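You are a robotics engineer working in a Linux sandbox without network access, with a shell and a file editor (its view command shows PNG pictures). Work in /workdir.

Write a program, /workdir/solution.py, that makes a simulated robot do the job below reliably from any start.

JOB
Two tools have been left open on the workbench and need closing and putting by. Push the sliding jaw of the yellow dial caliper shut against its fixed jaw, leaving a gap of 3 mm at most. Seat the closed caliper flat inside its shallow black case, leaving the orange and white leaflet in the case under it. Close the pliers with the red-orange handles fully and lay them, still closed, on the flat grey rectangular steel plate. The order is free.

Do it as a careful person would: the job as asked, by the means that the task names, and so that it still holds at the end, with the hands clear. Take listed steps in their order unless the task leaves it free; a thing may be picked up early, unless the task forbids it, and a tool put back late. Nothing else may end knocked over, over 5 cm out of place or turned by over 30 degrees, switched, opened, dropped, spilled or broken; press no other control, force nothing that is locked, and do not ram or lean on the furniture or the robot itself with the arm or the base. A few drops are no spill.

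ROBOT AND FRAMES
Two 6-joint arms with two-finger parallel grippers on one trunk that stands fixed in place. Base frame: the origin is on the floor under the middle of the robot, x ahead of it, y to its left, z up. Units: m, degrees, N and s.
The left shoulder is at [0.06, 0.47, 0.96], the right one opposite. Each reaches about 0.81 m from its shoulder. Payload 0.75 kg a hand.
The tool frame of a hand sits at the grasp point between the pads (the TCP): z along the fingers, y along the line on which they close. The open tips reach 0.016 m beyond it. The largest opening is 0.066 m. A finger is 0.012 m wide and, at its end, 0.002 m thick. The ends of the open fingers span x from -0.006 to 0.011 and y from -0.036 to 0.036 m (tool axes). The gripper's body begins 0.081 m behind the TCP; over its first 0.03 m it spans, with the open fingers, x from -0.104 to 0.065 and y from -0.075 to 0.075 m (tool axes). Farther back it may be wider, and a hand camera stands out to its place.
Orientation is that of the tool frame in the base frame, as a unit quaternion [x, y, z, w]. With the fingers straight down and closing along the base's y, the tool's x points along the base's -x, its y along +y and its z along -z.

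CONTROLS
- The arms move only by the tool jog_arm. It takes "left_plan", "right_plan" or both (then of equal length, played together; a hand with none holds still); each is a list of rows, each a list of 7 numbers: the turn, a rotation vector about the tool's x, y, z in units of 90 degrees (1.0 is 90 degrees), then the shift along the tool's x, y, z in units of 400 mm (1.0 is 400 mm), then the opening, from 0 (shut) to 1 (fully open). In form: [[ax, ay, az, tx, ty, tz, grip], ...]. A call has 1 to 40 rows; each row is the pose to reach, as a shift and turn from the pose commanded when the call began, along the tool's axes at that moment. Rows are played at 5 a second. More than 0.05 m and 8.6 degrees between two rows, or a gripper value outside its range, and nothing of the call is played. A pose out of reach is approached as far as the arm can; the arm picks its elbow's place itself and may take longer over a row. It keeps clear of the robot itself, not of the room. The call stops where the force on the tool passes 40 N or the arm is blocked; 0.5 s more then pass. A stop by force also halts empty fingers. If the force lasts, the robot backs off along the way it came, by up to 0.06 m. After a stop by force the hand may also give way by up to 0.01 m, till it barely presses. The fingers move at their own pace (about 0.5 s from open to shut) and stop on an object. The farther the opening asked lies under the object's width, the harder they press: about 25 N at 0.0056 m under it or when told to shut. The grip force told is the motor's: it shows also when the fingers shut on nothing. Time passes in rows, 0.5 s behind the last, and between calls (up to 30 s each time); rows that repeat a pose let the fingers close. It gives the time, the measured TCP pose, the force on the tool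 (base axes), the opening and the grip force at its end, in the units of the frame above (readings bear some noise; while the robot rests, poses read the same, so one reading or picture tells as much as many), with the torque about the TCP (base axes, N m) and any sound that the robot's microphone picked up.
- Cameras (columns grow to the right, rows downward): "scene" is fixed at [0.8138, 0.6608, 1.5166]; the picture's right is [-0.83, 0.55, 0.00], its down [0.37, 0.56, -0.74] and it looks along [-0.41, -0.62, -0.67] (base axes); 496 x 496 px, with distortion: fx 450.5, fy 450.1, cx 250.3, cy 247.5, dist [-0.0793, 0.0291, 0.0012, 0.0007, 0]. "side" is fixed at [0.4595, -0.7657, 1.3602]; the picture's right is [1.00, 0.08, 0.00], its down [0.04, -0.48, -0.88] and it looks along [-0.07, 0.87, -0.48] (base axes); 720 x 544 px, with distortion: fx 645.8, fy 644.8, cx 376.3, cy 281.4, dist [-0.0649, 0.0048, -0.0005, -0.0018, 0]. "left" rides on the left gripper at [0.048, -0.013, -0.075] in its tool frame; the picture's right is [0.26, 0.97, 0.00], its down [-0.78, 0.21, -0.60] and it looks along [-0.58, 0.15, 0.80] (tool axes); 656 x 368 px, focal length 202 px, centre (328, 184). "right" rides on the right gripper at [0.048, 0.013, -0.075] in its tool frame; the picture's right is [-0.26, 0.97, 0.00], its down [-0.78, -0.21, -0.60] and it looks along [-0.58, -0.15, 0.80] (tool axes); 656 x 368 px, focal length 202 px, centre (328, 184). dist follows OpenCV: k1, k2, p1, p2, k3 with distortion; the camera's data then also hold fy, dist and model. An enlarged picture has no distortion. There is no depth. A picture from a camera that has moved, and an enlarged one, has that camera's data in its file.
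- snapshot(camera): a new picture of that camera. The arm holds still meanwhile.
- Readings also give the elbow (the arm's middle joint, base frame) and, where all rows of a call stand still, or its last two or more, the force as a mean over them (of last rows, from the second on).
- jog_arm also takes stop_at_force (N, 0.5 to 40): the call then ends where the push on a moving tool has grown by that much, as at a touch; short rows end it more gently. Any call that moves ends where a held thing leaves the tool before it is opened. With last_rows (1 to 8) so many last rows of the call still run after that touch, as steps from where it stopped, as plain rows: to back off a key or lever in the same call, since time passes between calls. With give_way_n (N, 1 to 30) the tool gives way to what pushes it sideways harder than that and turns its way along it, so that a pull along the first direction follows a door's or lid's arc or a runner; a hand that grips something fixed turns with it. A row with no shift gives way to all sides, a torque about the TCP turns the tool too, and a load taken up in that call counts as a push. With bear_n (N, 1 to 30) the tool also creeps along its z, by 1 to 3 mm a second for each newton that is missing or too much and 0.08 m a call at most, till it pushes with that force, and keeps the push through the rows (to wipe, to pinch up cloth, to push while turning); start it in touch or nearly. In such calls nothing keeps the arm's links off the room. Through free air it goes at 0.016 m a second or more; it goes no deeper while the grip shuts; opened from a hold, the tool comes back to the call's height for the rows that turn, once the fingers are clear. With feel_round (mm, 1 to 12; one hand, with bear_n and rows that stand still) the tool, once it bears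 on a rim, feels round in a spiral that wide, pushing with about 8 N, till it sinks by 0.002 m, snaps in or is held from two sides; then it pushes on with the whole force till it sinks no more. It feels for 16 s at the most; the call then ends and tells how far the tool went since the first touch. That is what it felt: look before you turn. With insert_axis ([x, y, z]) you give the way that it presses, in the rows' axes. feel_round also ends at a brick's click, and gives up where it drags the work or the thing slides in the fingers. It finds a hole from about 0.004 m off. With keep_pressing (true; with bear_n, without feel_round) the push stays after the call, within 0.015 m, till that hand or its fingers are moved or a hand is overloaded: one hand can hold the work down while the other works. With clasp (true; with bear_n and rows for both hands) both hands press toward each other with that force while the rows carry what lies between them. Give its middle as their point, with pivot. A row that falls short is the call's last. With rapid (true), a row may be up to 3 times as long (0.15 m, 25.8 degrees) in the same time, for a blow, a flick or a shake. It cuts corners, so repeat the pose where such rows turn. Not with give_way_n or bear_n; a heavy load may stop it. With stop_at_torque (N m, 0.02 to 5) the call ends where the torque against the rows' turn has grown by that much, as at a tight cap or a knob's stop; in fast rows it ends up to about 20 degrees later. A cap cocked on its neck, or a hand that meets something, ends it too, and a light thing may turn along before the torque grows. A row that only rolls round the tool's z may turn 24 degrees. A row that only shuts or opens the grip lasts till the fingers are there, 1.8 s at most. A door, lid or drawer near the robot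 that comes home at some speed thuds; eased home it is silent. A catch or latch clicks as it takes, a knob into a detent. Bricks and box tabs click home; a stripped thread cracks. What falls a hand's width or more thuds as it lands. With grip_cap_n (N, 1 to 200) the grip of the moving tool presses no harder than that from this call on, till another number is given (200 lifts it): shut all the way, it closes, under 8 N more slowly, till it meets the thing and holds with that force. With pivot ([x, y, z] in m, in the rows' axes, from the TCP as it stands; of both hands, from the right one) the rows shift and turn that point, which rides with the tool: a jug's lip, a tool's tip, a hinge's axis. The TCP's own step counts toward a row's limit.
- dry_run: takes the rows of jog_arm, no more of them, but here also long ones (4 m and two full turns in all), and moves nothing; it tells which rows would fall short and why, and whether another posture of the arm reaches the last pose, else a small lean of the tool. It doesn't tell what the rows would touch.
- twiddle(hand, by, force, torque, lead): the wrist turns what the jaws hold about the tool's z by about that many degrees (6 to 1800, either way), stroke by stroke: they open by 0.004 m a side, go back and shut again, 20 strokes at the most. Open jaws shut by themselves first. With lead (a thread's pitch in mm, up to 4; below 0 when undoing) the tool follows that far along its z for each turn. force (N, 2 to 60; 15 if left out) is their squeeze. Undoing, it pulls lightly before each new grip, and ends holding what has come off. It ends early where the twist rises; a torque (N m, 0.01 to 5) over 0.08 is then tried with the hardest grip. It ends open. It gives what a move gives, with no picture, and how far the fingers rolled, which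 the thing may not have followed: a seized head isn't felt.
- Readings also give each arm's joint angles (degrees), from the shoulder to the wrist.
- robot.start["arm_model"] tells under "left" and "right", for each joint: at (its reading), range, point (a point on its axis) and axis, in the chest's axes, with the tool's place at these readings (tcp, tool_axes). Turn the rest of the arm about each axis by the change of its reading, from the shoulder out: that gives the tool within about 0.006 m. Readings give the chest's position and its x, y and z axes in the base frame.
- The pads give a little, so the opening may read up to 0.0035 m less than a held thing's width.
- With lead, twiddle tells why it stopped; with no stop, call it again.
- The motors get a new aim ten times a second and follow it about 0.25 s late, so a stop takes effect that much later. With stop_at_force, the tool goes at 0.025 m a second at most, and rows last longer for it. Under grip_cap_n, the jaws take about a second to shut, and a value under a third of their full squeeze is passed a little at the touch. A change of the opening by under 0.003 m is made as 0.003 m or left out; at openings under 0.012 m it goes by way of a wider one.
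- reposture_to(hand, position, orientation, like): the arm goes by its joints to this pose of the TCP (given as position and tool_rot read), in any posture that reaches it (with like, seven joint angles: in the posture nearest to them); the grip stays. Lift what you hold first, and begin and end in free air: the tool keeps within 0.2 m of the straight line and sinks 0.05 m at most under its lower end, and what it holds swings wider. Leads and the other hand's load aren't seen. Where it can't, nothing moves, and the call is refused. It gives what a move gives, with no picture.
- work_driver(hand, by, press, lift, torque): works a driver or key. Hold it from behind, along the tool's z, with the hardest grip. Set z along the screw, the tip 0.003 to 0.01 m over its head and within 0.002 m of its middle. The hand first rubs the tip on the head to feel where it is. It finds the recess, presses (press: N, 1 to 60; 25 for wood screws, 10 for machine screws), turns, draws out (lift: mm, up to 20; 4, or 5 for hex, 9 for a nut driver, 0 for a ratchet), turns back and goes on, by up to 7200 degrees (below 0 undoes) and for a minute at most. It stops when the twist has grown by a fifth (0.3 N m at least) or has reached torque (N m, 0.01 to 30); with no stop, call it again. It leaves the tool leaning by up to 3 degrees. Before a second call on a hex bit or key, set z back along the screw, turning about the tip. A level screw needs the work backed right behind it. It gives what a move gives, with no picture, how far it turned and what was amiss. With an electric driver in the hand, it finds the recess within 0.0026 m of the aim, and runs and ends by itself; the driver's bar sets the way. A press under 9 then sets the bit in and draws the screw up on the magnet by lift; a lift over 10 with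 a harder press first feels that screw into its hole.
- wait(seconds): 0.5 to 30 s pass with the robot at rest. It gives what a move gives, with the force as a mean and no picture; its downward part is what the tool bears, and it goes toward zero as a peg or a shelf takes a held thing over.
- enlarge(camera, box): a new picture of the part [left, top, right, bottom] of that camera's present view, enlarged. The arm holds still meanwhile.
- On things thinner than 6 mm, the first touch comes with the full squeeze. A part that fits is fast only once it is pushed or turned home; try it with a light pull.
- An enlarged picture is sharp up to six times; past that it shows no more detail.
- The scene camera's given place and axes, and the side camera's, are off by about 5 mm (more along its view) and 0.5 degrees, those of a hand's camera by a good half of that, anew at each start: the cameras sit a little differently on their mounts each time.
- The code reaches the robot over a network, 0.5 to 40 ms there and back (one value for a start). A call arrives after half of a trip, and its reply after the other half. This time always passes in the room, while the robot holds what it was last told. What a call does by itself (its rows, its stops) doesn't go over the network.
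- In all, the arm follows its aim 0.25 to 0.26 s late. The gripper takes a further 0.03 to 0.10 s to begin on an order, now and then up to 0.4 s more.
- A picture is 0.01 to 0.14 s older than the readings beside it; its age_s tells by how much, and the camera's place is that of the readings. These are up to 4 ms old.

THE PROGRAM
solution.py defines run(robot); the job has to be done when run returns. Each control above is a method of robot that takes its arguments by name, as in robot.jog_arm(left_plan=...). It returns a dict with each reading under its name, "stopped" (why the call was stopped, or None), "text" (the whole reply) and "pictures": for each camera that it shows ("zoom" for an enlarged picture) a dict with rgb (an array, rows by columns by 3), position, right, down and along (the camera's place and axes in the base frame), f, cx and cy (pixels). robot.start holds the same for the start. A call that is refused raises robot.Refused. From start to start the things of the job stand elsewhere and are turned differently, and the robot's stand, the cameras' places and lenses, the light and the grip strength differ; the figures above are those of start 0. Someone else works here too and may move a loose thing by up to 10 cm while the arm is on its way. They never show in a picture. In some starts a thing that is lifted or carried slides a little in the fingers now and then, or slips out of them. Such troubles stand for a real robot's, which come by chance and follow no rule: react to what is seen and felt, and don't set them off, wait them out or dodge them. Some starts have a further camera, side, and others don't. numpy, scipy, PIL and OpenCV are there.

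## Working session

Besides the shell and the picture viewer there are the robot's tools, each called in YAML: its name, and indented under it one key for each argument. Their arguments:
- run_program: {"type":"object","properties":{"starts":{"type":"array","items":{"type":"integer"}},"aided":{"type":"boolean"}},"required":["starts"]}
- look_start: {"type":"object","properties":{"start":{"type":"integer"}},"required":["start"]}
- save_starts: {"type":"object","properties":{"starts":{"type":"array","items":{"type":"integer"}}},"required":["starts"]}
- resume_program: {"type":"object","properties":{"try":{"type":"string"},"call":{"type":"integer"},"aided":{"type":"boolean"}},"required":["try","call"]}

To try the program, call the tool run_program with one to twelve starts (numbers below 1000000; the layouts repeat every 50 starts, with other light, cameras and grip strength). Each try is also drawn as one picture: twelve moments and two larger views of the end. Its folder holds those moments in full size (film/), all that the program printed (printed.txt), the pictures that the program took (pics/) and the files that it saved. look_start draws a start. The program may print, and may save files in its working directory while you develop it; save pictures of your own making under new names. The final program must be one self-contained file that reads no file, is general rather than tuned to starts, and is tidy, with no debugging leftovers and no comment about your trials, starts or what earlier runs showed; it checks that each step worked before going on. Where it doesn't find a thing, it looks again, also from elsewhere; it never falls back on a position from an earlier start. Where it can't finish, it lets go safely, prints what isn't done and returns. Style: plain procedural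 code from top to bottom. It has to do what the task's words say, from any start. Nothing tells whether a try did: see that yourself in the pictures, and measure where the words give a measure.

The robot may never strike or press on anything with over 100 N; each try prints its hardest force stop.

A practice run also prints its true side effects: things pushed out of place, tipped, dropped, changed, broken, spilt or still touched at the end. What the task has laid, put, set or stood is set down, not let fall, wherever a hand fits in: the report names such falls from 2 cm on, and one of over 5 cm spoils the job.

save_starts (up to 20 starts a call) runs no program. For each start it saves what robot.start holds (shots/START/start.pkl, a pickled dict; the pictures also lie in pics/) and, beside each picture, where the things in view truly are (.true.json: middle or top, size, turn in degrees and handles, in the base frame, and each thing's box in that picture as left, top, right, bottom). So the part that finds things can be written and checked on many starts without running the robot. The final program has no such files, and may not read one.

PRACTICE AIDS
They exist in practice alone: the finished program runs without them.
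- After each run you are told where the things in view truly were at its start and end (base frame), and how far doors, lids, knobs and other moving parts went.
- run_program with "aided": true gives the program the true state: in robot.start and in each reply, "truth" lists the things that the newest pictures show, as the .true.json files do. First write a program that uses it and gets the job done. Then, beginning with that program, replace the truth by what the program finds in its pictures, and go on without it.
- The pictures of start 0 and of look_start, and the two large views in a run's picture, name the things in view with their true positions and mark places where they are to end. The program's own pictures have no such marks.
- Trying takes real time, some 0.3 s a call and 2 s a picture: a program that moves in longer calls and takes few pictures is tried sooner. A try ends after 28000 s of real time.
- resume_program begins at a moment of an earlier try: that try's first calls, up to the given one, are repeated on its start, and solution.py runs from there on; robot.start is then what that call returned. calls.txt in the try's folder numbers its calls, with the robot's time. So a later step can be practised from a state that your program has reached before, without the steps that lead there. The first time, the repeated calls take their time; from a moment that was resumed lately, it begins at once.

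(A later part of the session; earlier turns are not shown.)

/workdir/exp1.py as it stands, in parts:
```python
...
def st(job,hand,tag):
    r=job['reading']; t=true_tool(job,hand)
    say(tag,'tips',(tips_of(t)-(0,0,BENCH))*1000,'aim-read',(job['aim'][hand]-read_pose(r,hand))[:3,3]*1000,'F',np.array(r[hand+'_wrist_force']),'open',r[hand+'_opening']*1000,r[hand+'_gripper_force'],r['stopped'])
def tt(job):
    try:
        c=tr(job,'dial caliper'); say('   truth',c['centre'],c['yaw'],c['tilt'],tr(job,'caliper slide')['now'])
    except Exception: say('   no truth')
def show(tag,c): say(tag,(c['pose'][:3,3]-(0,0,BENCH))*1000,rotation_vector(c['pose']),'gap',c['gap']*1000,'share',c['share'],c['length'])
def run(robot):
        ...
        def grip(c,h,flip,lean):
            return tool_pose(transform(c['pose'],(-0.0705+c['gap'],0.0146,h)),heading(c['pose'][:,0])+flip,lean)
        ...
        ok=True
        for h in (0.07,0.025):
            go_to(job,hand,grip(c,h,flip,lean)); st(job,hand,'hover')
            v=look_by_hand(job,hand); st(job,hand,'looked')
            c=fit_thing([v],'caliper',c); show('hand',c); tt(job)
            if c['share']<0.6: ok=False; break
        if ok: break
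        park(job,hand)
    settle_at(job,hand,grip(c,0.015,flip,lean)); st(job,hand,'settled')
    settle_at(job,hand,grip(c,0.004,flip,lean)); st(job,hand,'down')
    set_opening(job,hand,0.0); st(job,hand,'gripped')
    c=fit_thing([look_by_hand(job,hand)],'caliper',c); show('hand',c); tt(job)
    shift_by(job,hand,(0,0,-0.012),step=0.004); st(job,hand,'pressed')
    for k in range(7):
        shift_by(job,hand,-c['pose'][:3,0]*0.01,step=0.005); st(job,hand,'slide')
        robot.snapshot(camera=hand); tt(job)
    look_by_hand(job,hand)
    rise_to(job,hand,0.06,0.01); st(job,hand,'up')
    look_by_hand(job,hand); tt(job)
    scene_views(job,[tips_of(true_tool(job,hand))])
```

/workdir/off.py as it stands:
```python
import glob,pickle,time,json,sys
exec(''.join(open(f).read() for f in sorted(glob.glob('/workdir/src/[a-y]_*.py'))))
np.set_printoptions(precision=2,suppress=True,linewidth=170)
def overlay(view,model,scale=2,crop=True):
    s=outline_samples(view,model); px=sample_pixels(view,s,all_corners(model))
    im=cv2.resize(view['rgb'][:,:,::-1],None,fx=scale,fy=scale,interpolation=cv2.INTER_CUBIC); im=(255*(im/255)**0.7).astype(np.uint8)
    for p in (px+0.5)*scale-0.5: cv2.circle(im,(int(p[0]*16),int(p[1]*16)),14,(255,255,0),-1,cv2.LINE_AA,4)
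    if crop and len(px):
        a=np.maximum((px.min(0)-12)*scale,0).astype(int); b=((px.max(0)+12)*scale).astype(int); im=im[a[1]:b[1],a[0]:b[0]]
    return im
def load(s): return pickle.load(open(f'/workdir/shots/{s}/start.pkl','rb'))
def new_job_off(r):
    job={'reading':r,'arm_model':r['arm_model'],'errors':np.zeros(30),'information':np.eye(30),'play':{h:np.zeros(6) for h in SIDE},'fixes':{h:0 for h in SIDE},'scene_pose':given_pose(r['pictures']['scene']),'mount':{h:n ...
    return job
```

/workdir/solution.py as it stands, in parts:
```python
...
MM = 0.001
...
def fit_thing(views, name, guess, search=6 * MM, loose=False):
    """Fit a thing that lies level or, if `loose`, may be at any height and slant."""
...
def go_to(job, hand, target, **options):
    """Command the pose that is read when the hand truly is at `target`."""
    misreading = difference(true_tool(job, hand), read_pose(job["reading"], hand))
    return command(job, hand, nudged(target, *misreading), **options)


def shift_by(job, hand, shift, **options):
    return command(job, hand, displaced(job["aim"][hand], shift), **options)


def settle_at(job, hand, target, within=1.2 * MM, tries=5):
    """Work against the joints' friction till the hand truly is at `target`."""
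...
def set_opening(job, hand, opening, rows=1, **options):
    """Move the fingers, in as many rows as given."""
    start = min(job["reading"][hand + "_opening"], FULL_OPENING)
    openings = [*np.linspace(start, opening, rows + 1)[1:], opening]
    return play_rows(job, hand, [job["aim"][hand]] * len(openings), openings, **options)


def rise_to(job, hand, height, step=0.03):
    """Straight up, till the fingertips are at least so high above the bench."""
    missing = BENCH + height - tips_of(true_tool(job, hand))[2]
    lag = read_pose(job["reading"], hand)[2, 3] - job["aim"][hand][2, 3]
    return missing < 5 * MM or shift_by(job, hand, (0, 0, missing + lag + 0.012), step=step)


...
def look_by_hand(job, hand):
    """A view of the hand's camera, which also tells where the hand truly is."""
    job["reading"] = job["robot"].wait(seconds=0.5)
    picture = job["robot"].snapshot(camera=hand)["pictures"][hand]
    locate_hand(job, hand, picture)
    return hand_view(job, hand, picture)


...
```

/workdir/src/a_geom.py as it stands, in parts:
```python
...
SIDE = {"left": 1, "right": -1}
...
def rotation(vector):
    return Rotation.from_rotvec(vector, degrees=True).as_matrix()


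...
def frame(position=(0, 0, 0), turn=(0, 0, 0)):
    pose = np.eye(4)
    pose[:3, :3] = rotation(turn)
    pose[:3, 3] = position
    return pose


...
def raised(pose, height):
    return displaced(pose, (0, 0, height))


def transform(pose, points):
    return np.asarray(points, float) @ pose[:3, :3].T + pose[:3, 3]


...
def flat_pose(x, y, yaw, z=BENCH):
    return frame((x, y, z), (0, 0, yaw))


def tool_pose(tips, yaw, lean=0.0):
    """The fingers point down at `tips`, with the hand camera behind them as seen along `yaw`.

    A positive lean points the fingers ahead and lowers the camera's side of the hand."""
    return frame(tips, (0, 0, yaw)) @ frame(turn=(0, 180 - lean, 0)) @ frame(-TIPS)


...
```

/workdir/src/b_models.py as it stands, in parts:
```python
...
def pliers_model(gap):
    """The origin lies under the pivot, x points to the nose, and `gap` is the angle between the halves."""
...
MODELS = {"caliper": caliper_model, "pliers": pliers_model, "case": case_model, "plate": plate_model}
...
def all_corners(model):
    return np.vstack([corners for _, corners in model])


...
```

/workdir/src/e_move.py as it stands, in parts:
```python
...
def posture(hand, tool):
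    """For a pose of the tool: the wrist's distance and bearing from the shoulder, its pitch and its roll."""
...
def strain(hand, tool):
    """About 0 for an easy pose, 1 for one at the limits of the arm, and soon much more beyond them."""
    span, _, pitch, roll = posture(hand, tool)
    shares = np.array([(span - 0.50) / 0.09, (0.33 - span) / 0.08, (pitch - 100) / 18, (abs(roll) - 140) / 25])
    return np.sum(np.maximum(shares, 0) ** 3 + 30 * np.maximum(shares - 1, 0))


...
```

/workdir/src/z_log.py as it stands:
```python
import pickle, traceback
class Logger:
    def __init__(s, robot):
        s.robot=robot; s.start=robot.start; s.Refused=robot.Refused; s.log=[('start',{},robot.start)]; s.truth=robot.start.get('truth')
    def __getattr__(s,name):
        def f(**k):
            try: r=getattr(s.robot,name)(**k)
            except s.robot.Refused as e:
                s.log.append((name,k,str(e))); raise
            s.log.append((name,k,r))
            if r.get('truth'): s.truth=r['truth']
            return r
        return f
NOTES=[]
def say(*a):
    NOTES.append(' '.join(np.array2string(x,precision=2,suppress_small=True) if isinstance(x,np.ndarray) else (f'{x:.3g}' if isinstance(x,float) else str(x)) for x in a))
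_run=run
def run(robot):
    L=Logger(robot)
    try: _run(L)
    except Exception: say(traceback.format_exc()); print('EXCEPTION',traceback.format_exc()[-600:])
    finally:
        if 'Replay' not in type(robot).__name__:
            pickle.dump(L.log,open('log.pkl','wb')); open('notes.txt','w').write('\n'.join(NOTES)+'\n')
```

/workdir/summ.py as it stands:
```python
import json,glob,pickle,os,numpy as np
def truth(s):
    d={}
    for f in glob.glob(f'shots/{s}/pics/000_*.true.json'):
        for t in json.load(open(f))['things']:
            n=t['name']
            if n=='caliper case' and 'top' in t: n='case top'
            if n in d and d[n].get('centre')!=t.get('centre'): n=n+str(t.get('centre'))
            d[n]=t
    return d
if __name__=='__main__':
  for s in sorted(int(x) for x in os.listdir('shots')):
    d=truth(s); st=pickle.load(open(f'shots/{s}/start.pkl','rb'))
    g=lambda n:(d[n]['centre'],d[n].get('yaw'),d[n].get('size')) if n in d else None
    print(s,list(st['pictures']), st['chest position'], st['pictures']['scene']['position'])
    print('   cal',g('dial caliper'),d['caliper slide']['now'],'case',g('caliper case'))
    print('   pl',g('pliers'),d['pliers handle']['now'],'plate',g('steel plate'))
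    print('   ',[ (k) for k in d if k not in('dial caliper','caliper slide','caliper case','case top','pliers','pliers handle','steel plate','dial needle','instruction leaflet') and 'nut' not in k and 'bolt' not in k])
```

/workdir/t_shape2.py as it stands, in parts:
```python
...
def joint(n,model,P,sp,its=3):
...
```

View /workdir/v/a.png

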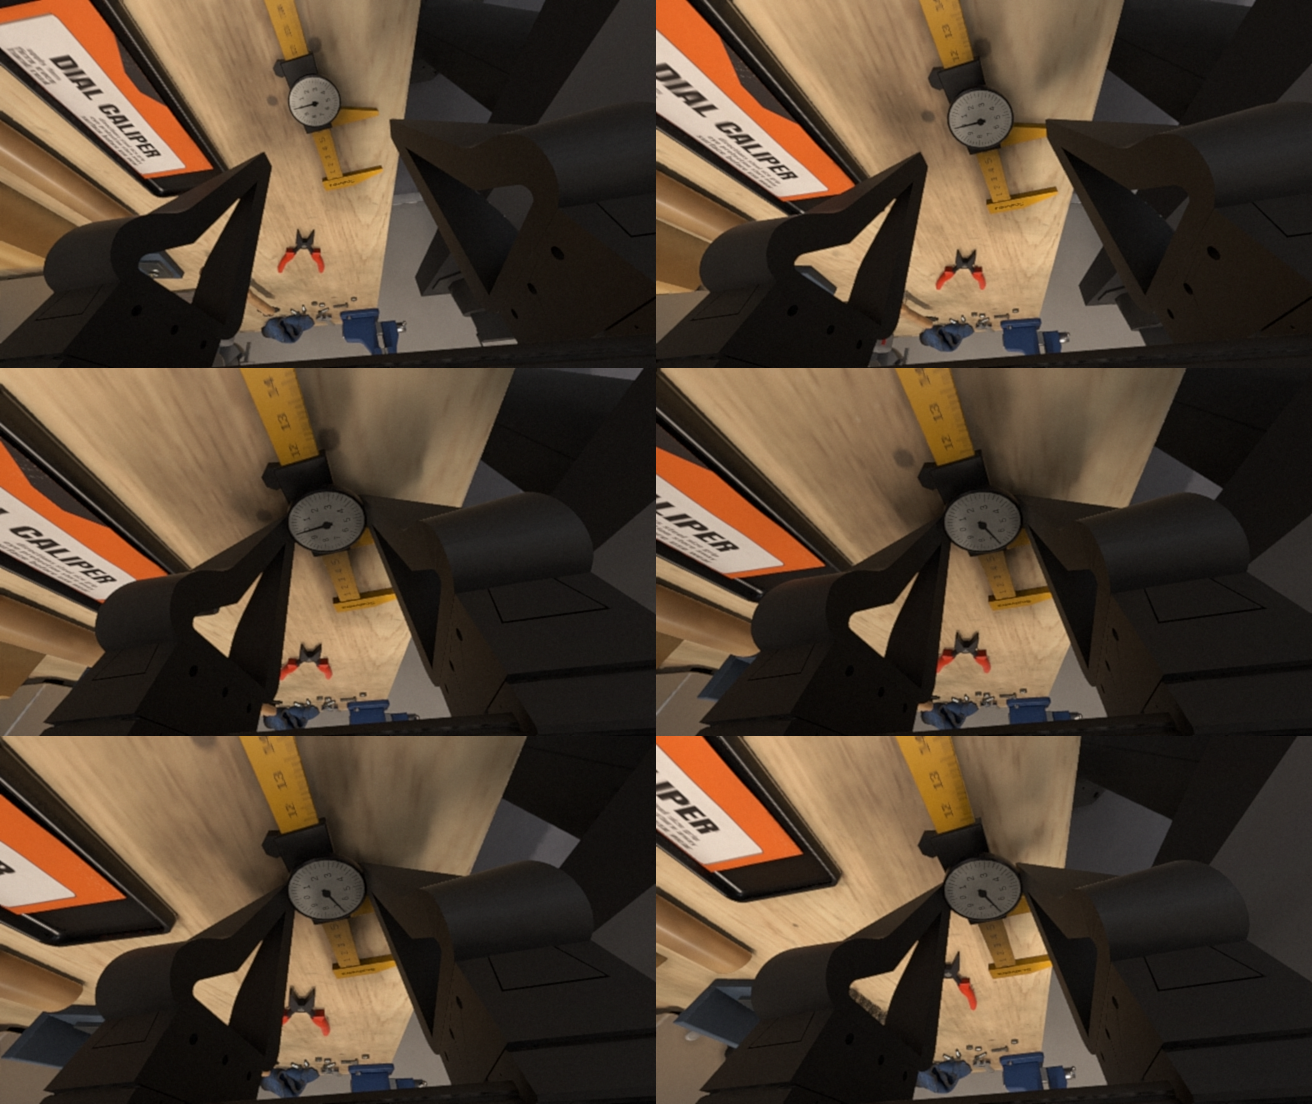

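```bash
cd /workdir && python - <<'EOF'
s=open('exp1.py').read()
i=s.index("    settle_at(job,hand,grip(c,0.015")
s=s[:i]+'''    settle_at(job,hand,grip(c,0.015,flip,lean)); st(job,hand,'settled')
    settle_at(job,hand,grip(c,0.005,flip,lean)); st(job,hand,'down')
    for k in range(5):
        shift_by(job,hand,(0,0,-0.003),step=0.004); st(job,hand,'touch')
    look_by_hand(job,hand); st(job,hand,'looked')
    for h,press in ((0.008,0.012),(0.008,0.006),(0.008,0.02),(0.005,0.012),(0.008,0.0)):
        say('=== h',h,'press',press)
        rise_to(job,hand,0.035)
        c=fit_thing([look_by_hand(job,hand)],'caliper',c,12*MM); show('hand',c); tt(job)
        go_to(job,hand,grip(c,0.025,flip,lean))
        settle_at(job,hand,grip(c,0.015,flip,lean))
        settle_at(job,hand,grip(c,h,flip,lean),0.8*MM); st(job,hand,'down')
        set_opening(job,hand,0.0); st(job,hand,'gripped')
        shift_by(job,hand,(0,0,-press),step=0.004); st(job,hand,'pressed')
        robot.snapshot(camera=hand); tt(job)
        for d in (0.03,-0.036):
            shift_by(job,hand,-c['pose'][:3,0]*d,step=0.005); st(job,hand,'slide')
            robot.snapshot(camera=hand); tt(job)
        shift_by(job,hand,(0,0,press+0.002),step=0.004)
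        set_opening(job,hand,0.066)
'''
open('exp2.py','w').write(s)
EOF
cat src/[a-y]_*.py exp2.py src/z_log.py > solution.py
```

```text
(no output)
```

run_program:
  starts: [1]
  aided: true

```text
start 1: the program ran to its end; ended at 142 s after 146 calls; force stops 0; side effects: none; picture: runs/008_start1/film.png
truly, at the start (base frame, m): caliper slide middle [0.402, -0.123, 0.866], slid to 0.06 (shut 0.0, open 0.135); dial caliper middle [0.391, -0.136, 0.863], turned -84.0 degrees; caliper case top [0.544, -0.169, 0.864], turned -90.0 degrees; pliers handle middle [0.493, 0.128, 0.866], turned to 30.0 degrees (shut 0.0, open 32.0); pliers middle [0.456, 0.131, 0.866], turned -91.0 degrees; steel plate middle [0.736, 0.292, 0.863], turned 179.0 degrees; instruction leaflet middle [0.552, -0.136, 0.864], its own corners [[0.59, -0.2, 0.864], [0.59, -0.073, 0.864], [0.514, -0.073, 0.864], [0.514, -0.2, 0.865]], 100% lying open; caliper case middle [0.544, -0.169, 0.865], turned -90.0 degrees; big nut middle [0.4, 0.43, 0.864], turned -50.0 degrees; wire brush middle [0.606, 0.22, 0.88], turned -88.0 degrees; big nut middle [0.51, 0.435, 0.864], turned -90.0 degrees; long bolt middle [0.442, 0.481, 0.865], turned 20.0 degrees; big nut middle [0.492, 0.455, 0.864], turned -70.0 degrees; hammer middle [0.648, -0.14, 0.876], turned -93.0 degrees
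truly, at the end (base frame, m): caliper slide middle [0.409, -0.138, 0.866], slid to 0.1013 (shut 0.0, open 0.135); dial caliper middle [0.392, -0.11, 0.863], turned -84.0 degrees; caliper case top [0.544, -0.169, 0.864], turned -90.0 degrees; pliers handle middle [0.493, 0.128, 0.866], turned to 30.0 degrees (shut 0.0, open 32.0); pliers middle [0.456, 0.131, 0.866], turned -91.0 degrees; steel plate middle [0.736, 0.292, 0.863], turned 179.0 degrees; dial needle middle [0.414, -0.142, 0.873], turned to 3646.9 degrees (shut 0.0, open 360.0); caliper case middle [0.544, -0.169, 0.865], turned -90.0 degrees; instruction leaflet middle [0.552, -0.136, 0.864], its own corners [[0.59, -0.2, 0.864], [0.59, -0.073, 0.864], [0.514, -0.073, 0.864], [0.514, -0.2, 0.865]], 100% lying open; hammer middle [0.648, -0.14, 0.876], turned -93.0 degrees; started screw middle [0.75, -0.19, 0.902], turned to 0.0 degrees (shut 0.0, open 1656.0); pine batten middle [0.755, -0.13, 0.882], turned -95.0 degrees; started nail middle [0.76, -0.07, 0.911], slid to 0.0 (shut 0.0, open 0.024); cross screwdriver middle [0.625, -0.43, 0.875], turned 98.0 degrees; wire brush middle [0.606, 0.22, 0.88], turned -88.0 degrees; bracket bolt middle [0.707, 0.102, 0.882], turned to 0.0 degrees (shut 0.0, open 200.0)
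truly, parts that move: caliper slide slides from 0 (shut) to 135 (open) mm: 60 at the start, 31.5 to 101.3 on the way, 101.3 at the end; pliers handle turns from 0 (shut) to 32 (open) degrees: 30 at the start, 30 to 30 on the way, 30 at the end; dial needle turns from 0 (shut) to 360 (open) degrees: 2160 at the start, 1134 to 3646.9 on the way, 3646.9 at the end; bracket bolt turns from 0 (shut) to 200 (open) degrees: 0 at the start, 0 to 0 on the way, 0 at the end; left workbench drawer slides from 0 (shut) to 544 (open) mm: 0 at the start, 0 to 0 on the way, 0 at the end; started screw turns from 0 (shut) to 1656 (open) degrees: 0 at the start, 0 to 0 on the way, 0 at the end; started nail slides from 0 (shut) to 24 (open) mm: 0 at the start, 0 to 0 on the way, 0 at the end; right workbench drawer slides from 0 (shut) to 544 (open) mm: 0 at the start, 0 to 0 on the way, 0 at the end
```

```bash
cd /workdir && tail -n +12 runs/008_start1/notes.txt
```

```text
   truth [0.391, -0.136, 0.863] -84 0 0.06
settled tips [ 406.62 -127.03   14.99] aim-read [ 0.19 -2.4  -8.39] F [2.4 2.7 6.6] open 65.9 0 None
down tips [ 407.49 -128.48    4.56] aim-read [-0.71 -1.96 -7.88] F [2.8 1.1 6.5] open 65.9 0.1 None
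touch tips [ 407.56 -128.58    3.27] aim-read [-0.81 -1.86 -9.58] F [ 2.2  2.3 10.4] open 65.9 0 None
touch tips [ 407.66 -128.43    3.26] aim-read [ -0.91  -1.96 -12.58] F [ 6.7  4.3 16.9] open 65.9 0.1 None
touch tips [ 407.7  -128.49    3.36] aim-read [ -0.91  -1.86 -15.68] F [ 6.3  2.7 18.8] open 65.9 0.1 None
touch tips [ 407.71 -128.45    3.46] aim-read [ -0.91  -1.86 -18.78] F [ 4.6  1.6 22.1] open 65.9 0.1 None
touch tips [ 407.71 -128.39    3.46] aim-read [ -0.91  -1.86 -21.78] F [ 2.6 -1.4 25.7] open 65.9 0.3 None
looked tips [ 407.74 -128.37    3.15] aim-read [ -0.91  -1.86 -21.78] F [ 2.3 -1.7 24.8] open 65.9 0.3 None
=== h 0.008 press 0.012
hand [ 393.28 -140.08   -0.  ] [ -0.    -0.   -84.28] gap 59.7 share 0.9261364 0.492
   truth [0.391, -0.136, 0.863] -84 0 0.06
down tips [ 406.18 -128.26    5.77] aim-read [ 1.23 -2.09 -2.52] F [3.7 3.5 3.1] open 65.9 0.1 None
gripped tips [ 406.19 -128.37    5.67] aim-read [ 1.23 -1.99 -2.42] F [3.9 3.1 4. ] open 36.7 22.1 None
pressed tips [ 407.7  -125.09    5.4 ] aim-read [ -0.27  -4.89 -14.22] F [ 6.5  5.8 17.9] open 36.7 21.7 None
   truth [0.392, -0.135, 0.863] -84 0 0.0575
slide tips [405.59 -99.06   5.39] aim-read [ -0.86  -0.94 -14.22] F [-12.  -12.3   8.7] open 36.7 22.5 None
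   truth [0.392, -0.135, 0.864] -84 0 0.0315
slide tips [ 408.35 -125.85    5.2 ] aim-read [ -0.28  -9.96 -14.02] F [ 7.4 11.4 14.4] open 36.7 21.4 None
   truth [0.393, -0.135, 0.864] -84 0 0.0584
=== h 0.008 press 0.006
hand [ 395.08 -140.04   -0.  ] [ -0.    -0.   -84.28] gap 65.2 share 0.9281768 0.508
   truth [0.392, -0.135, 0.863] -84 0 0.0658
down tips [ 408.9  -132.82    7.65] aim-read [-0.96 -0.79 -7.61] F [2.4 2.2 6. ] open 65.5 0.1 None
gripped tips [ 408.78 -132.79    7.06] aim-read [-0.86 -0.79 -7.01] F [2.2 2.3 8.3] open 36.7 22.3 None
pressed tips [ 408.74 -131.27    6.8 ] aim-read [ -0.86  -2.19 -12.81] F [ 5.3  3.2 14.4] open 36.7 22 None
   truth [0.393, -0.135, 0.863] -84 0 0.0642
slide tips [ 406.1  -102.46    6.93] aim-read [ -1.06  -0.94 -13.01] F [-12.5 -12.7   8.5] open 36.7 22.3 None
   truth [0.393, -0.135, 0.863] -84 0 0.0355
slide tips [ 408.73 -129.52    6.65] aim-read [ -0.26  -9.66 -12.71] F [ 8.5 11.7 14.6] open 36.7 22.1 None
   truth [0.393, -0.135, 0.864] -84 0 0.0626
=== h 0.008 press 0.02
hand [ 395.62 -139.91   -0.  ] [ -0.    -0.   -84.27] gap 66.4 share 0.92432433 0.519
   truth [0.393, -0.135, 0.863] -84 0 0.067
down tips [ 409.75 -134.58    8.35] aim-read [-1.68 -0.87 -7.63] F [2.4 0.6 5.5] open 65.5 0 None
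gripped tips [ 409.64 -135.16    7.47] aim-read [-1.58 -0.27 -6.73] F [-4.6 -2.8  4.5] open 36.7 22 None
pressed tips [ 412.01 -127.73    6.93] aim-read [ -3.88  -7.07 -26.33] F [ 3.3  2.2 23.6] open 36.7 21.7 None
   truth [0.396, -0.134, 0.863] -84 0 0.0616
slide tips [409.68 -99.7    6.79] aim-read [ -4.28  -5.12 -26.23] F [-12.5 -12.1  15.5] open 36.7 22.7 None
   truth [0.396, -0.133, 0.863] -84 0 0.0335
slide tips [ 412.24 -127.03    6.69] aim-read [ -3.48 -13.54 -26.13] F [ 8.3 11.  22.9] open 36.7 21.5 None
   truth [0.396, -0.133, 0.863] -84 0 0.0609
=== h 0.005 press 0.012
hand [ 396.2  -139.85   -0.  ] [ -0.    -0.   -84.07] gap 70.5 share 0.9293478 0.515
   truth [0.393, -0.135, 0.863] -84 0 0.071
down tips [ 410.4  -138.55    4.24] aim-read [ 0.09 -2.13 -5.27] F [-5.3 -2.1  2.6] open 65.5 0.1 None
gripped tips [ 410.28 -138.87    4.25] aim-read [ 0.19 -1.83 -5.27] F [-8.8 -6.4  1.6] open 36.7 22.3 None
pressed tips [ 411.67 -135.69    3.98] aim-read [ -1.21  -4.73 -17.07] F [ 3.2  2.6 16.8] open 36.7 22.2 None
   truth [0.395, -0.134, 0.863] -84 0 0.0691
slide tips [ 409.82 -108.77    4.12] aim-read [ -2.21  -1.59 -17.27] F [-11.  -10.9  10.9] open 36.7 22.1 None
   truth [0.396, -0.133, 0.863] -84 0 0.0429
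slide tips [ 412.49 -136.26    3.85] aim-read [ -1.39  -9.89 -16.97] F [ 8.5 11.5 16.1] open 36.7 21.7 None
   truth [0.396, -0.134, 0.863] -84 0 0.0704
=== h 0.008 press 0
hand [ 397.24 -139.38    0.  ] [ -0.    -0.   -83.82] gap 75.6 share 0.921466 0.534
   truth [0.394, -0.135, 0.863] -84 0 0.0759
down tips [ 411.94 -142.04    7.22] aim-read [-1.37 -0.72 -7.82] F [2.9 3.  6.9] open 65.5 0 None
gripped tips [ 411.82 -142.02    6.92] aim-read [-1.27 -0.72 -7.52] F [3.  2.7 8.6] open 36.7 21.6 None
pressed tips [ 411.83 -142.02    6.92] aim-read [-1.27 -0.72 -7.52] F [2.7 1.7 8.7] open 36.7 21.9 None
   truth [0.395, -0.135, 0.864] -84 0 0.0759
slide tips [ 409.89 -114.56    7.07] aim-read [-2.4   1.81 -7.72] F [-11.5 -13.1   3.4] open 36.7 21.7 None
   truth [0.393, -0.108, 0.864] -84 0 0.075
slide tips [ 412.2  -141.49    6.95] aim-read [-1.12 -7.08 -7.62] F [10.9 11.  10.9] open 36.7 21.8 None
   truth [0.392, -0.11, 0.864] -84 0 0.101
```

```bash
cd /workdir && python - <<'EOF'
s=open('src/a_geom.py').read()
s=s.replace('''    return Rotation.from_rotvec(vector, degrees=True).as_matrix()''','''    return cv2.Rodrigues(np.radians(np.array(vector, float)))[0]''')
open('src/a_geom.py','w').write(s)
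EOF
cat > src/g_plan.py <<'EOF'
# ---------------------------------------------------------------- choosing grips and places

TARGET = {"caliper": "case", "pliers": "plate"}
SEAT = {"case": 4.5 * MM, "plate": 6 * MM}      # how high above the bench a thing lies in or on it
ROOM = {"case": (0.1185, 0.041), "plate": (0.080, 0.055)}                # half the length and width of the seat
LEANS = {"caliper": range(-20, 41, 5), "pliers": range(-15, 43, 3)}
GRIP_HEIGHT = {"caliper": 6.3 * MM, "pliers": 6.5 * MM}


def grip_place(name, thing):
    """The frame, on the surface under the thing, where it is gripped: the dial, or the handles near the joint."""
    return thing["pose"] @ frame((thing["gap"] - 0.0705, 0.0146, 0) if name == "caliper" else (-0.031, 0, 0))


def grip_pose(name, thing, grip):
    """The tool across the thing, with the lowest edge of the fingertips on the surface."""
    side, lean = grip
    lowest = 4.8 * MM * abs(np.sin(np.radians(lean)))
    ahead = (GRIP_HEIGHT[name] - lowest) * np.tan(np.radians(lean))
    return grip_place(name, thing) @ frame(turn=(0, 0, side)) @ tool_pose((ahead, 0, lowest), 0, lean)


def overhang(name, thing, target):
    """How far the thing's outline reaches beyond the seat; below 0 if it has room all round."""
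    corners = transform(np.linalg.inv(target["pose"]) @ thing["pose"], all_corners(MODELS[name](thing["gap"])))
    return np.max(np.abs(corners[:, :2]) - ROOM[TARGET[name]])


def goals_on(name, target):
    """The ways in which the shut thing may lie on its target, each with a cost."""
    seat = raised(target["pose"], SEAT[TARGET[name]])
    if name == "caliper":
        return [(seat @ frame(turn=(0, 0, yaw)) @ frame((0, -3 * MM, 0)), 0.0) for yaw in (0, 180)]
    goals = []
    outline = all_corners(pliers_model(0))
    for yaw in range(0, 360, 5):
        for x in np.arange(-30, 31, 10) * MM:
            for y in np.arange(-20, 21, 10) * MM:
                pose = frame((x, y, 0), (0, 0, yaw)) @ frame((0.04, 0, 0))
                beyond = np.max(np.abs(transform(pose, outline)[:, :2]) - ROOM["plate"])
                if beyond < 0.04:
                    goals.append((seat @ pose, np.hypot(x, y) / 0.05 + max(beyond + 0.003, 0) / 0.01))
    return goals


def best_goal(hand, hold, goals):
    """The cost and pose of the best goal for a thing in whose frame the tool has the pose `hold`."""
    cost, best = np.inf, None
    for pose, own_cost in sorted(goals, key=lambda goal: goal[1]):
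        if own_cost < cost:
            total = own_cost + strain(hand, raised(pose @ hold, 0.02))
            if total < cost:
                cost, best = total, pose
    return cost, best


def plan_move(name, thing, goals):
    """The cheapest hand, grip and goal, with its cost."""
    shut, plans = dict(thing, gap=0.0), []
    for hand in SIDE:
        for grip in [(side, lean) for side in (0, 180) for lean in LEANS[name]]:
            tools = [grip_pose(name, state, grip) for state in (thing, shut)]
            cost = max(strain(hand, raised(tool, 0.02)) for tool in tools) + ((grip[1] - 8) / 30) ** 2
            cost += max(tools[0][0, 0], 0) * (max(grip[1] - 20, 0) / 8) ** 2
            if cost < 30:
                goal_cost, goal = best_goal(hand, np.linalg.inv(thing["pose"]) @ tools[1], goals)
                plans.append({"cost": cost + goal_cost, "hand": hand, "grip": grip, "goal": goal})
    return min(plans, key=lambda plan: plan["cost"], default={"cost": np.inf})


EOF
cat > t_plan.py <<'EOF'
from off import *
from summ import truth
rng=np.random.default_rng(0)
def things(T):
    f=lambda t:flat_pose(*t['centre'][:2],t['yaw'])
    d={'caliper':{'pose':f(T['dial caliper']),'gap':0.06},'pliers':{'pose':flat_pose(*T['pliers handle']['pivot'][:2],T['pliers']['yaw']-15),'gap':30},'plate':{'pose':f(T['steel plate']),'gap':0}}
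    if 'caliper case' in T: d['case']={'pose':f(T['caliper case']),'gap':0}
    return d
def desc(n,th,tg):
    p=plan_move(n,th,goals_on(n,tg))
    if p['cost']>1e8: return p,'none'
    g={'pose':p['goal'],'gap':0}
    sp=[posture(p['hand'],grip_pose(n,x,p['grip']))[0] for x in (th,dict(th,gap=0),g)]
    return p,f"{p['cost']:5.1f} {p['hand'][0]} {p['grip']} span {max(sp[:2]):.3f} {sp[2]:.3f} over {overhang(n,g,tg)*1000:.0f}"
if __name__=='__main__':
  for s in range(40):
    d=things(truth(s)); line=f'{s:2d}'; t=time.time()
    for n in TARGET:
        if TARGET[n] in d: line+=' | '+desc(n,d[n],d[TARGET[n]])[1]
    print(line,f'{time.time()-t:.1f}s')
EOF
python t_plan.py
```

```text
 0 |   0.1 r (0, 5) span 0.529 0.533 over -6 |   5.4 l (0, 42) span 0.428 0.587 over 22 4.8s
 1 |   0.2 r (180, 5) span 0.531 0.546 over -6 |   3.2 l (0, 39) span 0.504 0.583 over -3 4.3s
 2 |   0.0 r (180, 10) span 0.457 0.488 over -6 |   4.0 l (0, 42) span 0.540 0.582 over 14 5.2s
 3 |   0.0 r (0, 10) span 0.486 0.481 over -6 |   2.3 l (180, 39) span 0.275 0.582 over -1 3.5s
 4 |   0.0 r (0, 10) span 0.502 0.481 over -6 |   1.4 l (180, 33) span 0.488 0.566 over -4 5.3s
 5 |   0.0 r (0, 10) span 0.503 0.504 over -6 |   0.5 l (180, 21) span 0.462 0.557 over -3 1.6s
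 6 |   0.1 r (180, 5) span 0.528 0.529 over -6 |   0.8 l (180, 24) span 0.400 0.566 over -6 1.7s
 7 |   1.5 l (180, 39) span 0.322 0.564 over -4 3.3s
 8 |   0.0 r (180, 10) span 0.483 0.471 over -6 |   0.4 l (180, 21) span 0.362 0.548 over -6 0.6s
 9 |   0.0 r (180, 10) span 0.507 0.512 over -6 |   1.3 l (0, 33) span 0.445 0.573 over -6 5.9s
10 |   0.3 r (180, 10) span 0.530 0.554 over -6 |   1.9 l (0, 42) span 0.394 0.572 over -3 3.5s
11 |   0.0 r (0, 10) span 0.476 0.481 over -6 |   0.6 l (180, 27) span 0.381 0.551 over -4 2.1s
12 |   0.0 r (0, 10) span 0.449 0.438 over -6 |   1.0 l (0, 21) span 0.277 0.573 over -6 1.1s
13 |   0.6 r (0, 15) span 0.539 0.553 over -6 |   0.7 l (180, 30) span 0.330 0.547 over -4 2.4s
14 |   0.0 r (180, 10) span 0.450 0.501 over -6 |   1.1 l (180, 24) span 0.480 0.568 over -4 2.3s
15 |   0.2 r (0, 10) span 0.528 0.546 over -6 |   1.2 l (180, 36) span 0.522 0.559 over -3 5.3s
16 |   0.0 r (0, 10) span 0.462 0.438 over -6 |   0.4 l (180, 24) span 0.445 0.542 over -6 3.4s
17 |   1.8 r (180, 10) span 0.584 0.579 over -6 |   4.0 l (180, 42) span 0.535 0.584 over 14 5.1s
18 |   0.0 r (0, 10) span 0.446 0.508 over -6 |   1.0 l (180, 24) span 0.341 0.565 over -4 2.4s
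19 |   0.7 r (180, 15) span 0.553 0.562 over -6 |   1.8 l (0, 39) span 0.311 0.579 over -3 3.8s
20 |   0.0 r (180, 10) span 0.496 0.501 over -6 |   1.0 l (180, 21) span 0.423 0.570 over -4 2.0s
21 |   0.0 r (180, 10) span 0.501 0.488 over -6 |   2.4 l (0, 42) span 0.311 0.583 over -1 3.9s
22 |   0.1 r (0, 15) span 0.522 0.473 over -6 |   1.9 l (0, 39) span 0.303 0.576 over -1 3.5s
23 |   0.1 r (0, 10) span 0.525 0.526 over -6 |   4.5 l (0, 42) span 0.339 0.581 over 21 4.6s
24 |   0.0 r (180, 5) span 0.449 0.503 over -6 |   2.9 l (0, 42) span 0.344 0.585 over 3 3.9s
25 |   0.2 r (180, 10) span 0.536 0.539 over -6 |   0.4 l (180, 24) span 0.358 0.542 over -3 1.6s
26 |   0.0 r (180, 10) span 0.423 0.459 over -6 |   2.9 l (0, 42) span 0.296 0.586 over 3 4.1s
27 |   0.0 r (180, 10) span 0.483 0.488 over -6 |   1.2 l (0, 36) span 0.422 0.560 over -4 3.0s
28 |   1.6 r (180, 10) span 0.581 0.579 over -6 |   1.9 l (180, 30) span 0.447 0.582 over -4 3.5s
29 |   0.0 r (180, 5) span 0.456 0.503 over -6 |   1.3 l (180, 30) span 0.340 0.572 over -4 3.2s
30 |   0.0 r (0, 5) span 0.518 0.513 over -6 |   0.7 l (180, 27) span 0.498 0.558 over -6 3.6s
31 |   0.0 r (0, 10) span 0.496 0.404 over -6 |   0.4 l (180, 21) span 0.375 0.551 over -6 0.6s
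32 |   0.0 r (0, 5) span 0.522 0.513 over -6 |   0.9 l (180, 30) span 0.349 0.560 over -6 2.5s
33 |   0.0 r (0, 10) span 0.441 0.463 over -6 |   5.0 l (180, 27) span 0.250 0.585 over 20 4.2s
34 |   1.2 l (0, 30) span 0.291 0.574 over -6 2.6s
35 |   0.2 r (0, 15) span 0.525 0.538 over -6 |   1.9 l (0, 39) span 0.337 0.575 over -1 3.7s
36 |   0.5 r (180, 15) span 0.554 0.549 over -6 |   2.0 l (180, 36) span 0.313 0.584 over -1 3.6s
37 |   1.0 l (180, 21) span 0.484 0.573 over -4 2.2s
38 |   0.0 r (180, 10) span 0.426 0.501 over -6 |   0.8 l (0, 24) span 0.346 0.567 over -6 2.8s
39 |   0.0 r (180, 10) span 0.401 0.471 over -6 |   0.2 l (180, 18) span 0.489 0.526 over -3 2.6s
```

```bash
cd /workdir && python - <<'EOF'
s=open('src/e_move.py').read()
s=s.replace('''    shares = np.array([(span - 0.50) / 0.09, (0.33 - span) / 0.08, (pitch - 100) / 18, (abs(roll) - 140) / 25])''','''    shares = np.array([(span - 0.50) / 0.095, (0.30 - span) / 0.06, (pitch - 100) / 18, (35 - pitch) / 20,
                       (abs(roll) - 140) / 25])''')
open('src/e_move.py','w').write(s)
s=open('t_plan.py').read()
s=s.replace("""over {overhang(n,g,tg)*1000:.0f}\"""","""over {overhang(n,g,tg)*1000:.0f} \"+(str(np.round(posture(p['hand'],grip_pose(n,th,p['grip']))[2:]))+f' camx {grip_pose(n,th,p[\"grip\"])[0,0]:.2f}' if n=='pliers' else '')""")
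s=s.replace("for n in TARGET:\n        if","for n in ['pliers']:\n        if")
open('t_plan.py','w').write(s)
EOF
python t_plan.py
```

```text
 0 |   4.9 l (0, 42) span 0.428 0.592 over 17 [  58. -111.] camx -0.68 5.0s
 1 |   2.9 l (0, 36) span 0.507 0.591 over -3 [64. 96.] camx 0.22 4.6s
 2 |   3.7 l (0, 42) span 0.540 0.590 over 11 [  83. -113.] camx -0.54 5.8s
 3 |   2.1 l (180, 36) span 0.284 0.588 over -4 [ 21. -83.] camx -0.78 3.6s
 4 |   1.3 l (180, 30) span 0.486 0.573 over -4 [  74. -116.] camx -0.66 5.6s
 5 |   0.5 l (180, 21) span 0.462 0.557 over -3 [ 72. 122.] camx 0.55 1.4s
 6 |   0.7 l (180, 24) span 0.400 0.566 over -6 [ 58. 104.] camx 0.06 1.5s
 7 |   1.4 l (180, 36) span 0.328 0.574 over -4 [  39. -100.] camx -0.79 3.4s
 8 |   0.4 l (180, 21) span 0.362 0.548 over -6 [48. 85.] camx -0.08 0.4s
 9 |   1.2 l (0, 30) span 0.455 0.579 over -6 [30.  8.] camx -0.50 6.1s
10 |   1.8 l (0, 39) span 0.397 0.582 over -3 [  53. -109.] camx -0.70 3.5s
11 |   0.6 l (180, 27) span 0.381 0.551 over -4 [ 28. -33.] camx -0.79 2.0s
12 |   0.7 l (0, 21) span 0.277 0.573 over -6 [28. 12.] camx -0.78 0.8s
13 |   0.7 l (180, 27) span 0.334 0.557 over -4 [ 48. -99.] camx -0.70 2.3s
14 |   1.0 l (180, 24) span 0.480 0.568 over -4 [  83. -145.] camx 0.17 2.0s
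15 |   1.2 l (180, 33) span 0.523 0.569 over -3 [  71. -100.] camx -0.73 5.4s
16 |   0.4 l (180, 21) span 0.446 0.552 over -6 [ 62. -99.] camx -0.84 3.4s
17 |   3.8 l (180, 42) span 0.535 0.592 over 11 [  95. -130.] camx -0.23 4.9s
18 |   0.9 l (180, 21) span 0.343 0.572 over -4 [ 54. 104.] camx 0.26 1.9s
19 |   2.6 l (0, 36) span 0.322 0.588 over -3 [13. 47.] camx -0.70 3.5s
20 |   0.9 l (180, 21) span 0.423 0.570 over -4 [  76. -149.] camx 0.35 1.5s
21 |   3.1 l (0, 39) span 0.321 0.591 over -1 [ 14. -75.] camx -0.70 3.7s
22 |   1.8 l (0, 39) span 0.303 0.583 over -6 [  35. -105.] camx -0.73 3.3s
23 |   4.4 l (0, 42) span 0.339 0.581 over 21 [  33. -104.] camx -0.74 4.6s
24 |   3.0 l (0, 39) span 0.353 0.591 over 3 [19. 77.] camx -0.40 3.8s
25 |   0.4 l (180, 24) span 0.358 0.542 over -3 [ 30. -29.] camx -0.86 1.3s
26 |   3.3 l (0, 42) span 0.296 0.592 over -1 [ 17. 103.] camx -0.44 4.2s
27 |   1.2 l (0, 33) span 0.419 0.571 over -4 [  72. -128.] camx -0.35 3.3s
28 |   1.7 l (180, 27) span 0.445 0.590 over -4 [ 68. 115.] camx 0.17 3.7s
29 |   1.2 l (180, 27) span 0.349 0.578 over -4 [29. 51.] camx -0.40 3.1s
30 |   0.7 l (180, 27) span 0.498 0.558 over -6 [  85. -137.] camx -0.26 3.6s
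31 |   0.4 l (180, 21) span 0.375 0.551 over -6 [ 67. 135.] camx 0.88 0.4s
32 |   0.8 l (180, 27) span 0.347 0.568 over -6 [  64. -129.] camx -0.33 2.3s
33 |   3.9 l (180, 30) span 0.239 0.591 over 7 [19. 48.] camx -0.58 4.2s
34 |   1.3 l (0, 27) span 0.302 0.582 over -6 [21. -4.] camx -0.75 2.4s
35 |   1.9 l (0, 33) span 0.356 0.590 over -1 [22. 53.] camx -0.56 3.5s
36 |   1.9 l (180, 33) span 0.323 0.589 over -1 [22. 64.] camx -0.48 3.4s
37 |   0.9 l (180, 21) span 0.484 0.573 over -4 [ 78. 129.] camx 0.70 1.8s
38 |   0.7 l (0, 24) span 0.346 0.567 over -6 [29. 29.] camx -0.36 2.9s
39 |   0.1 l (180, 15) span 0.483 0.537 over -3 [  76. -137.] camx -0.23 2.8s
```

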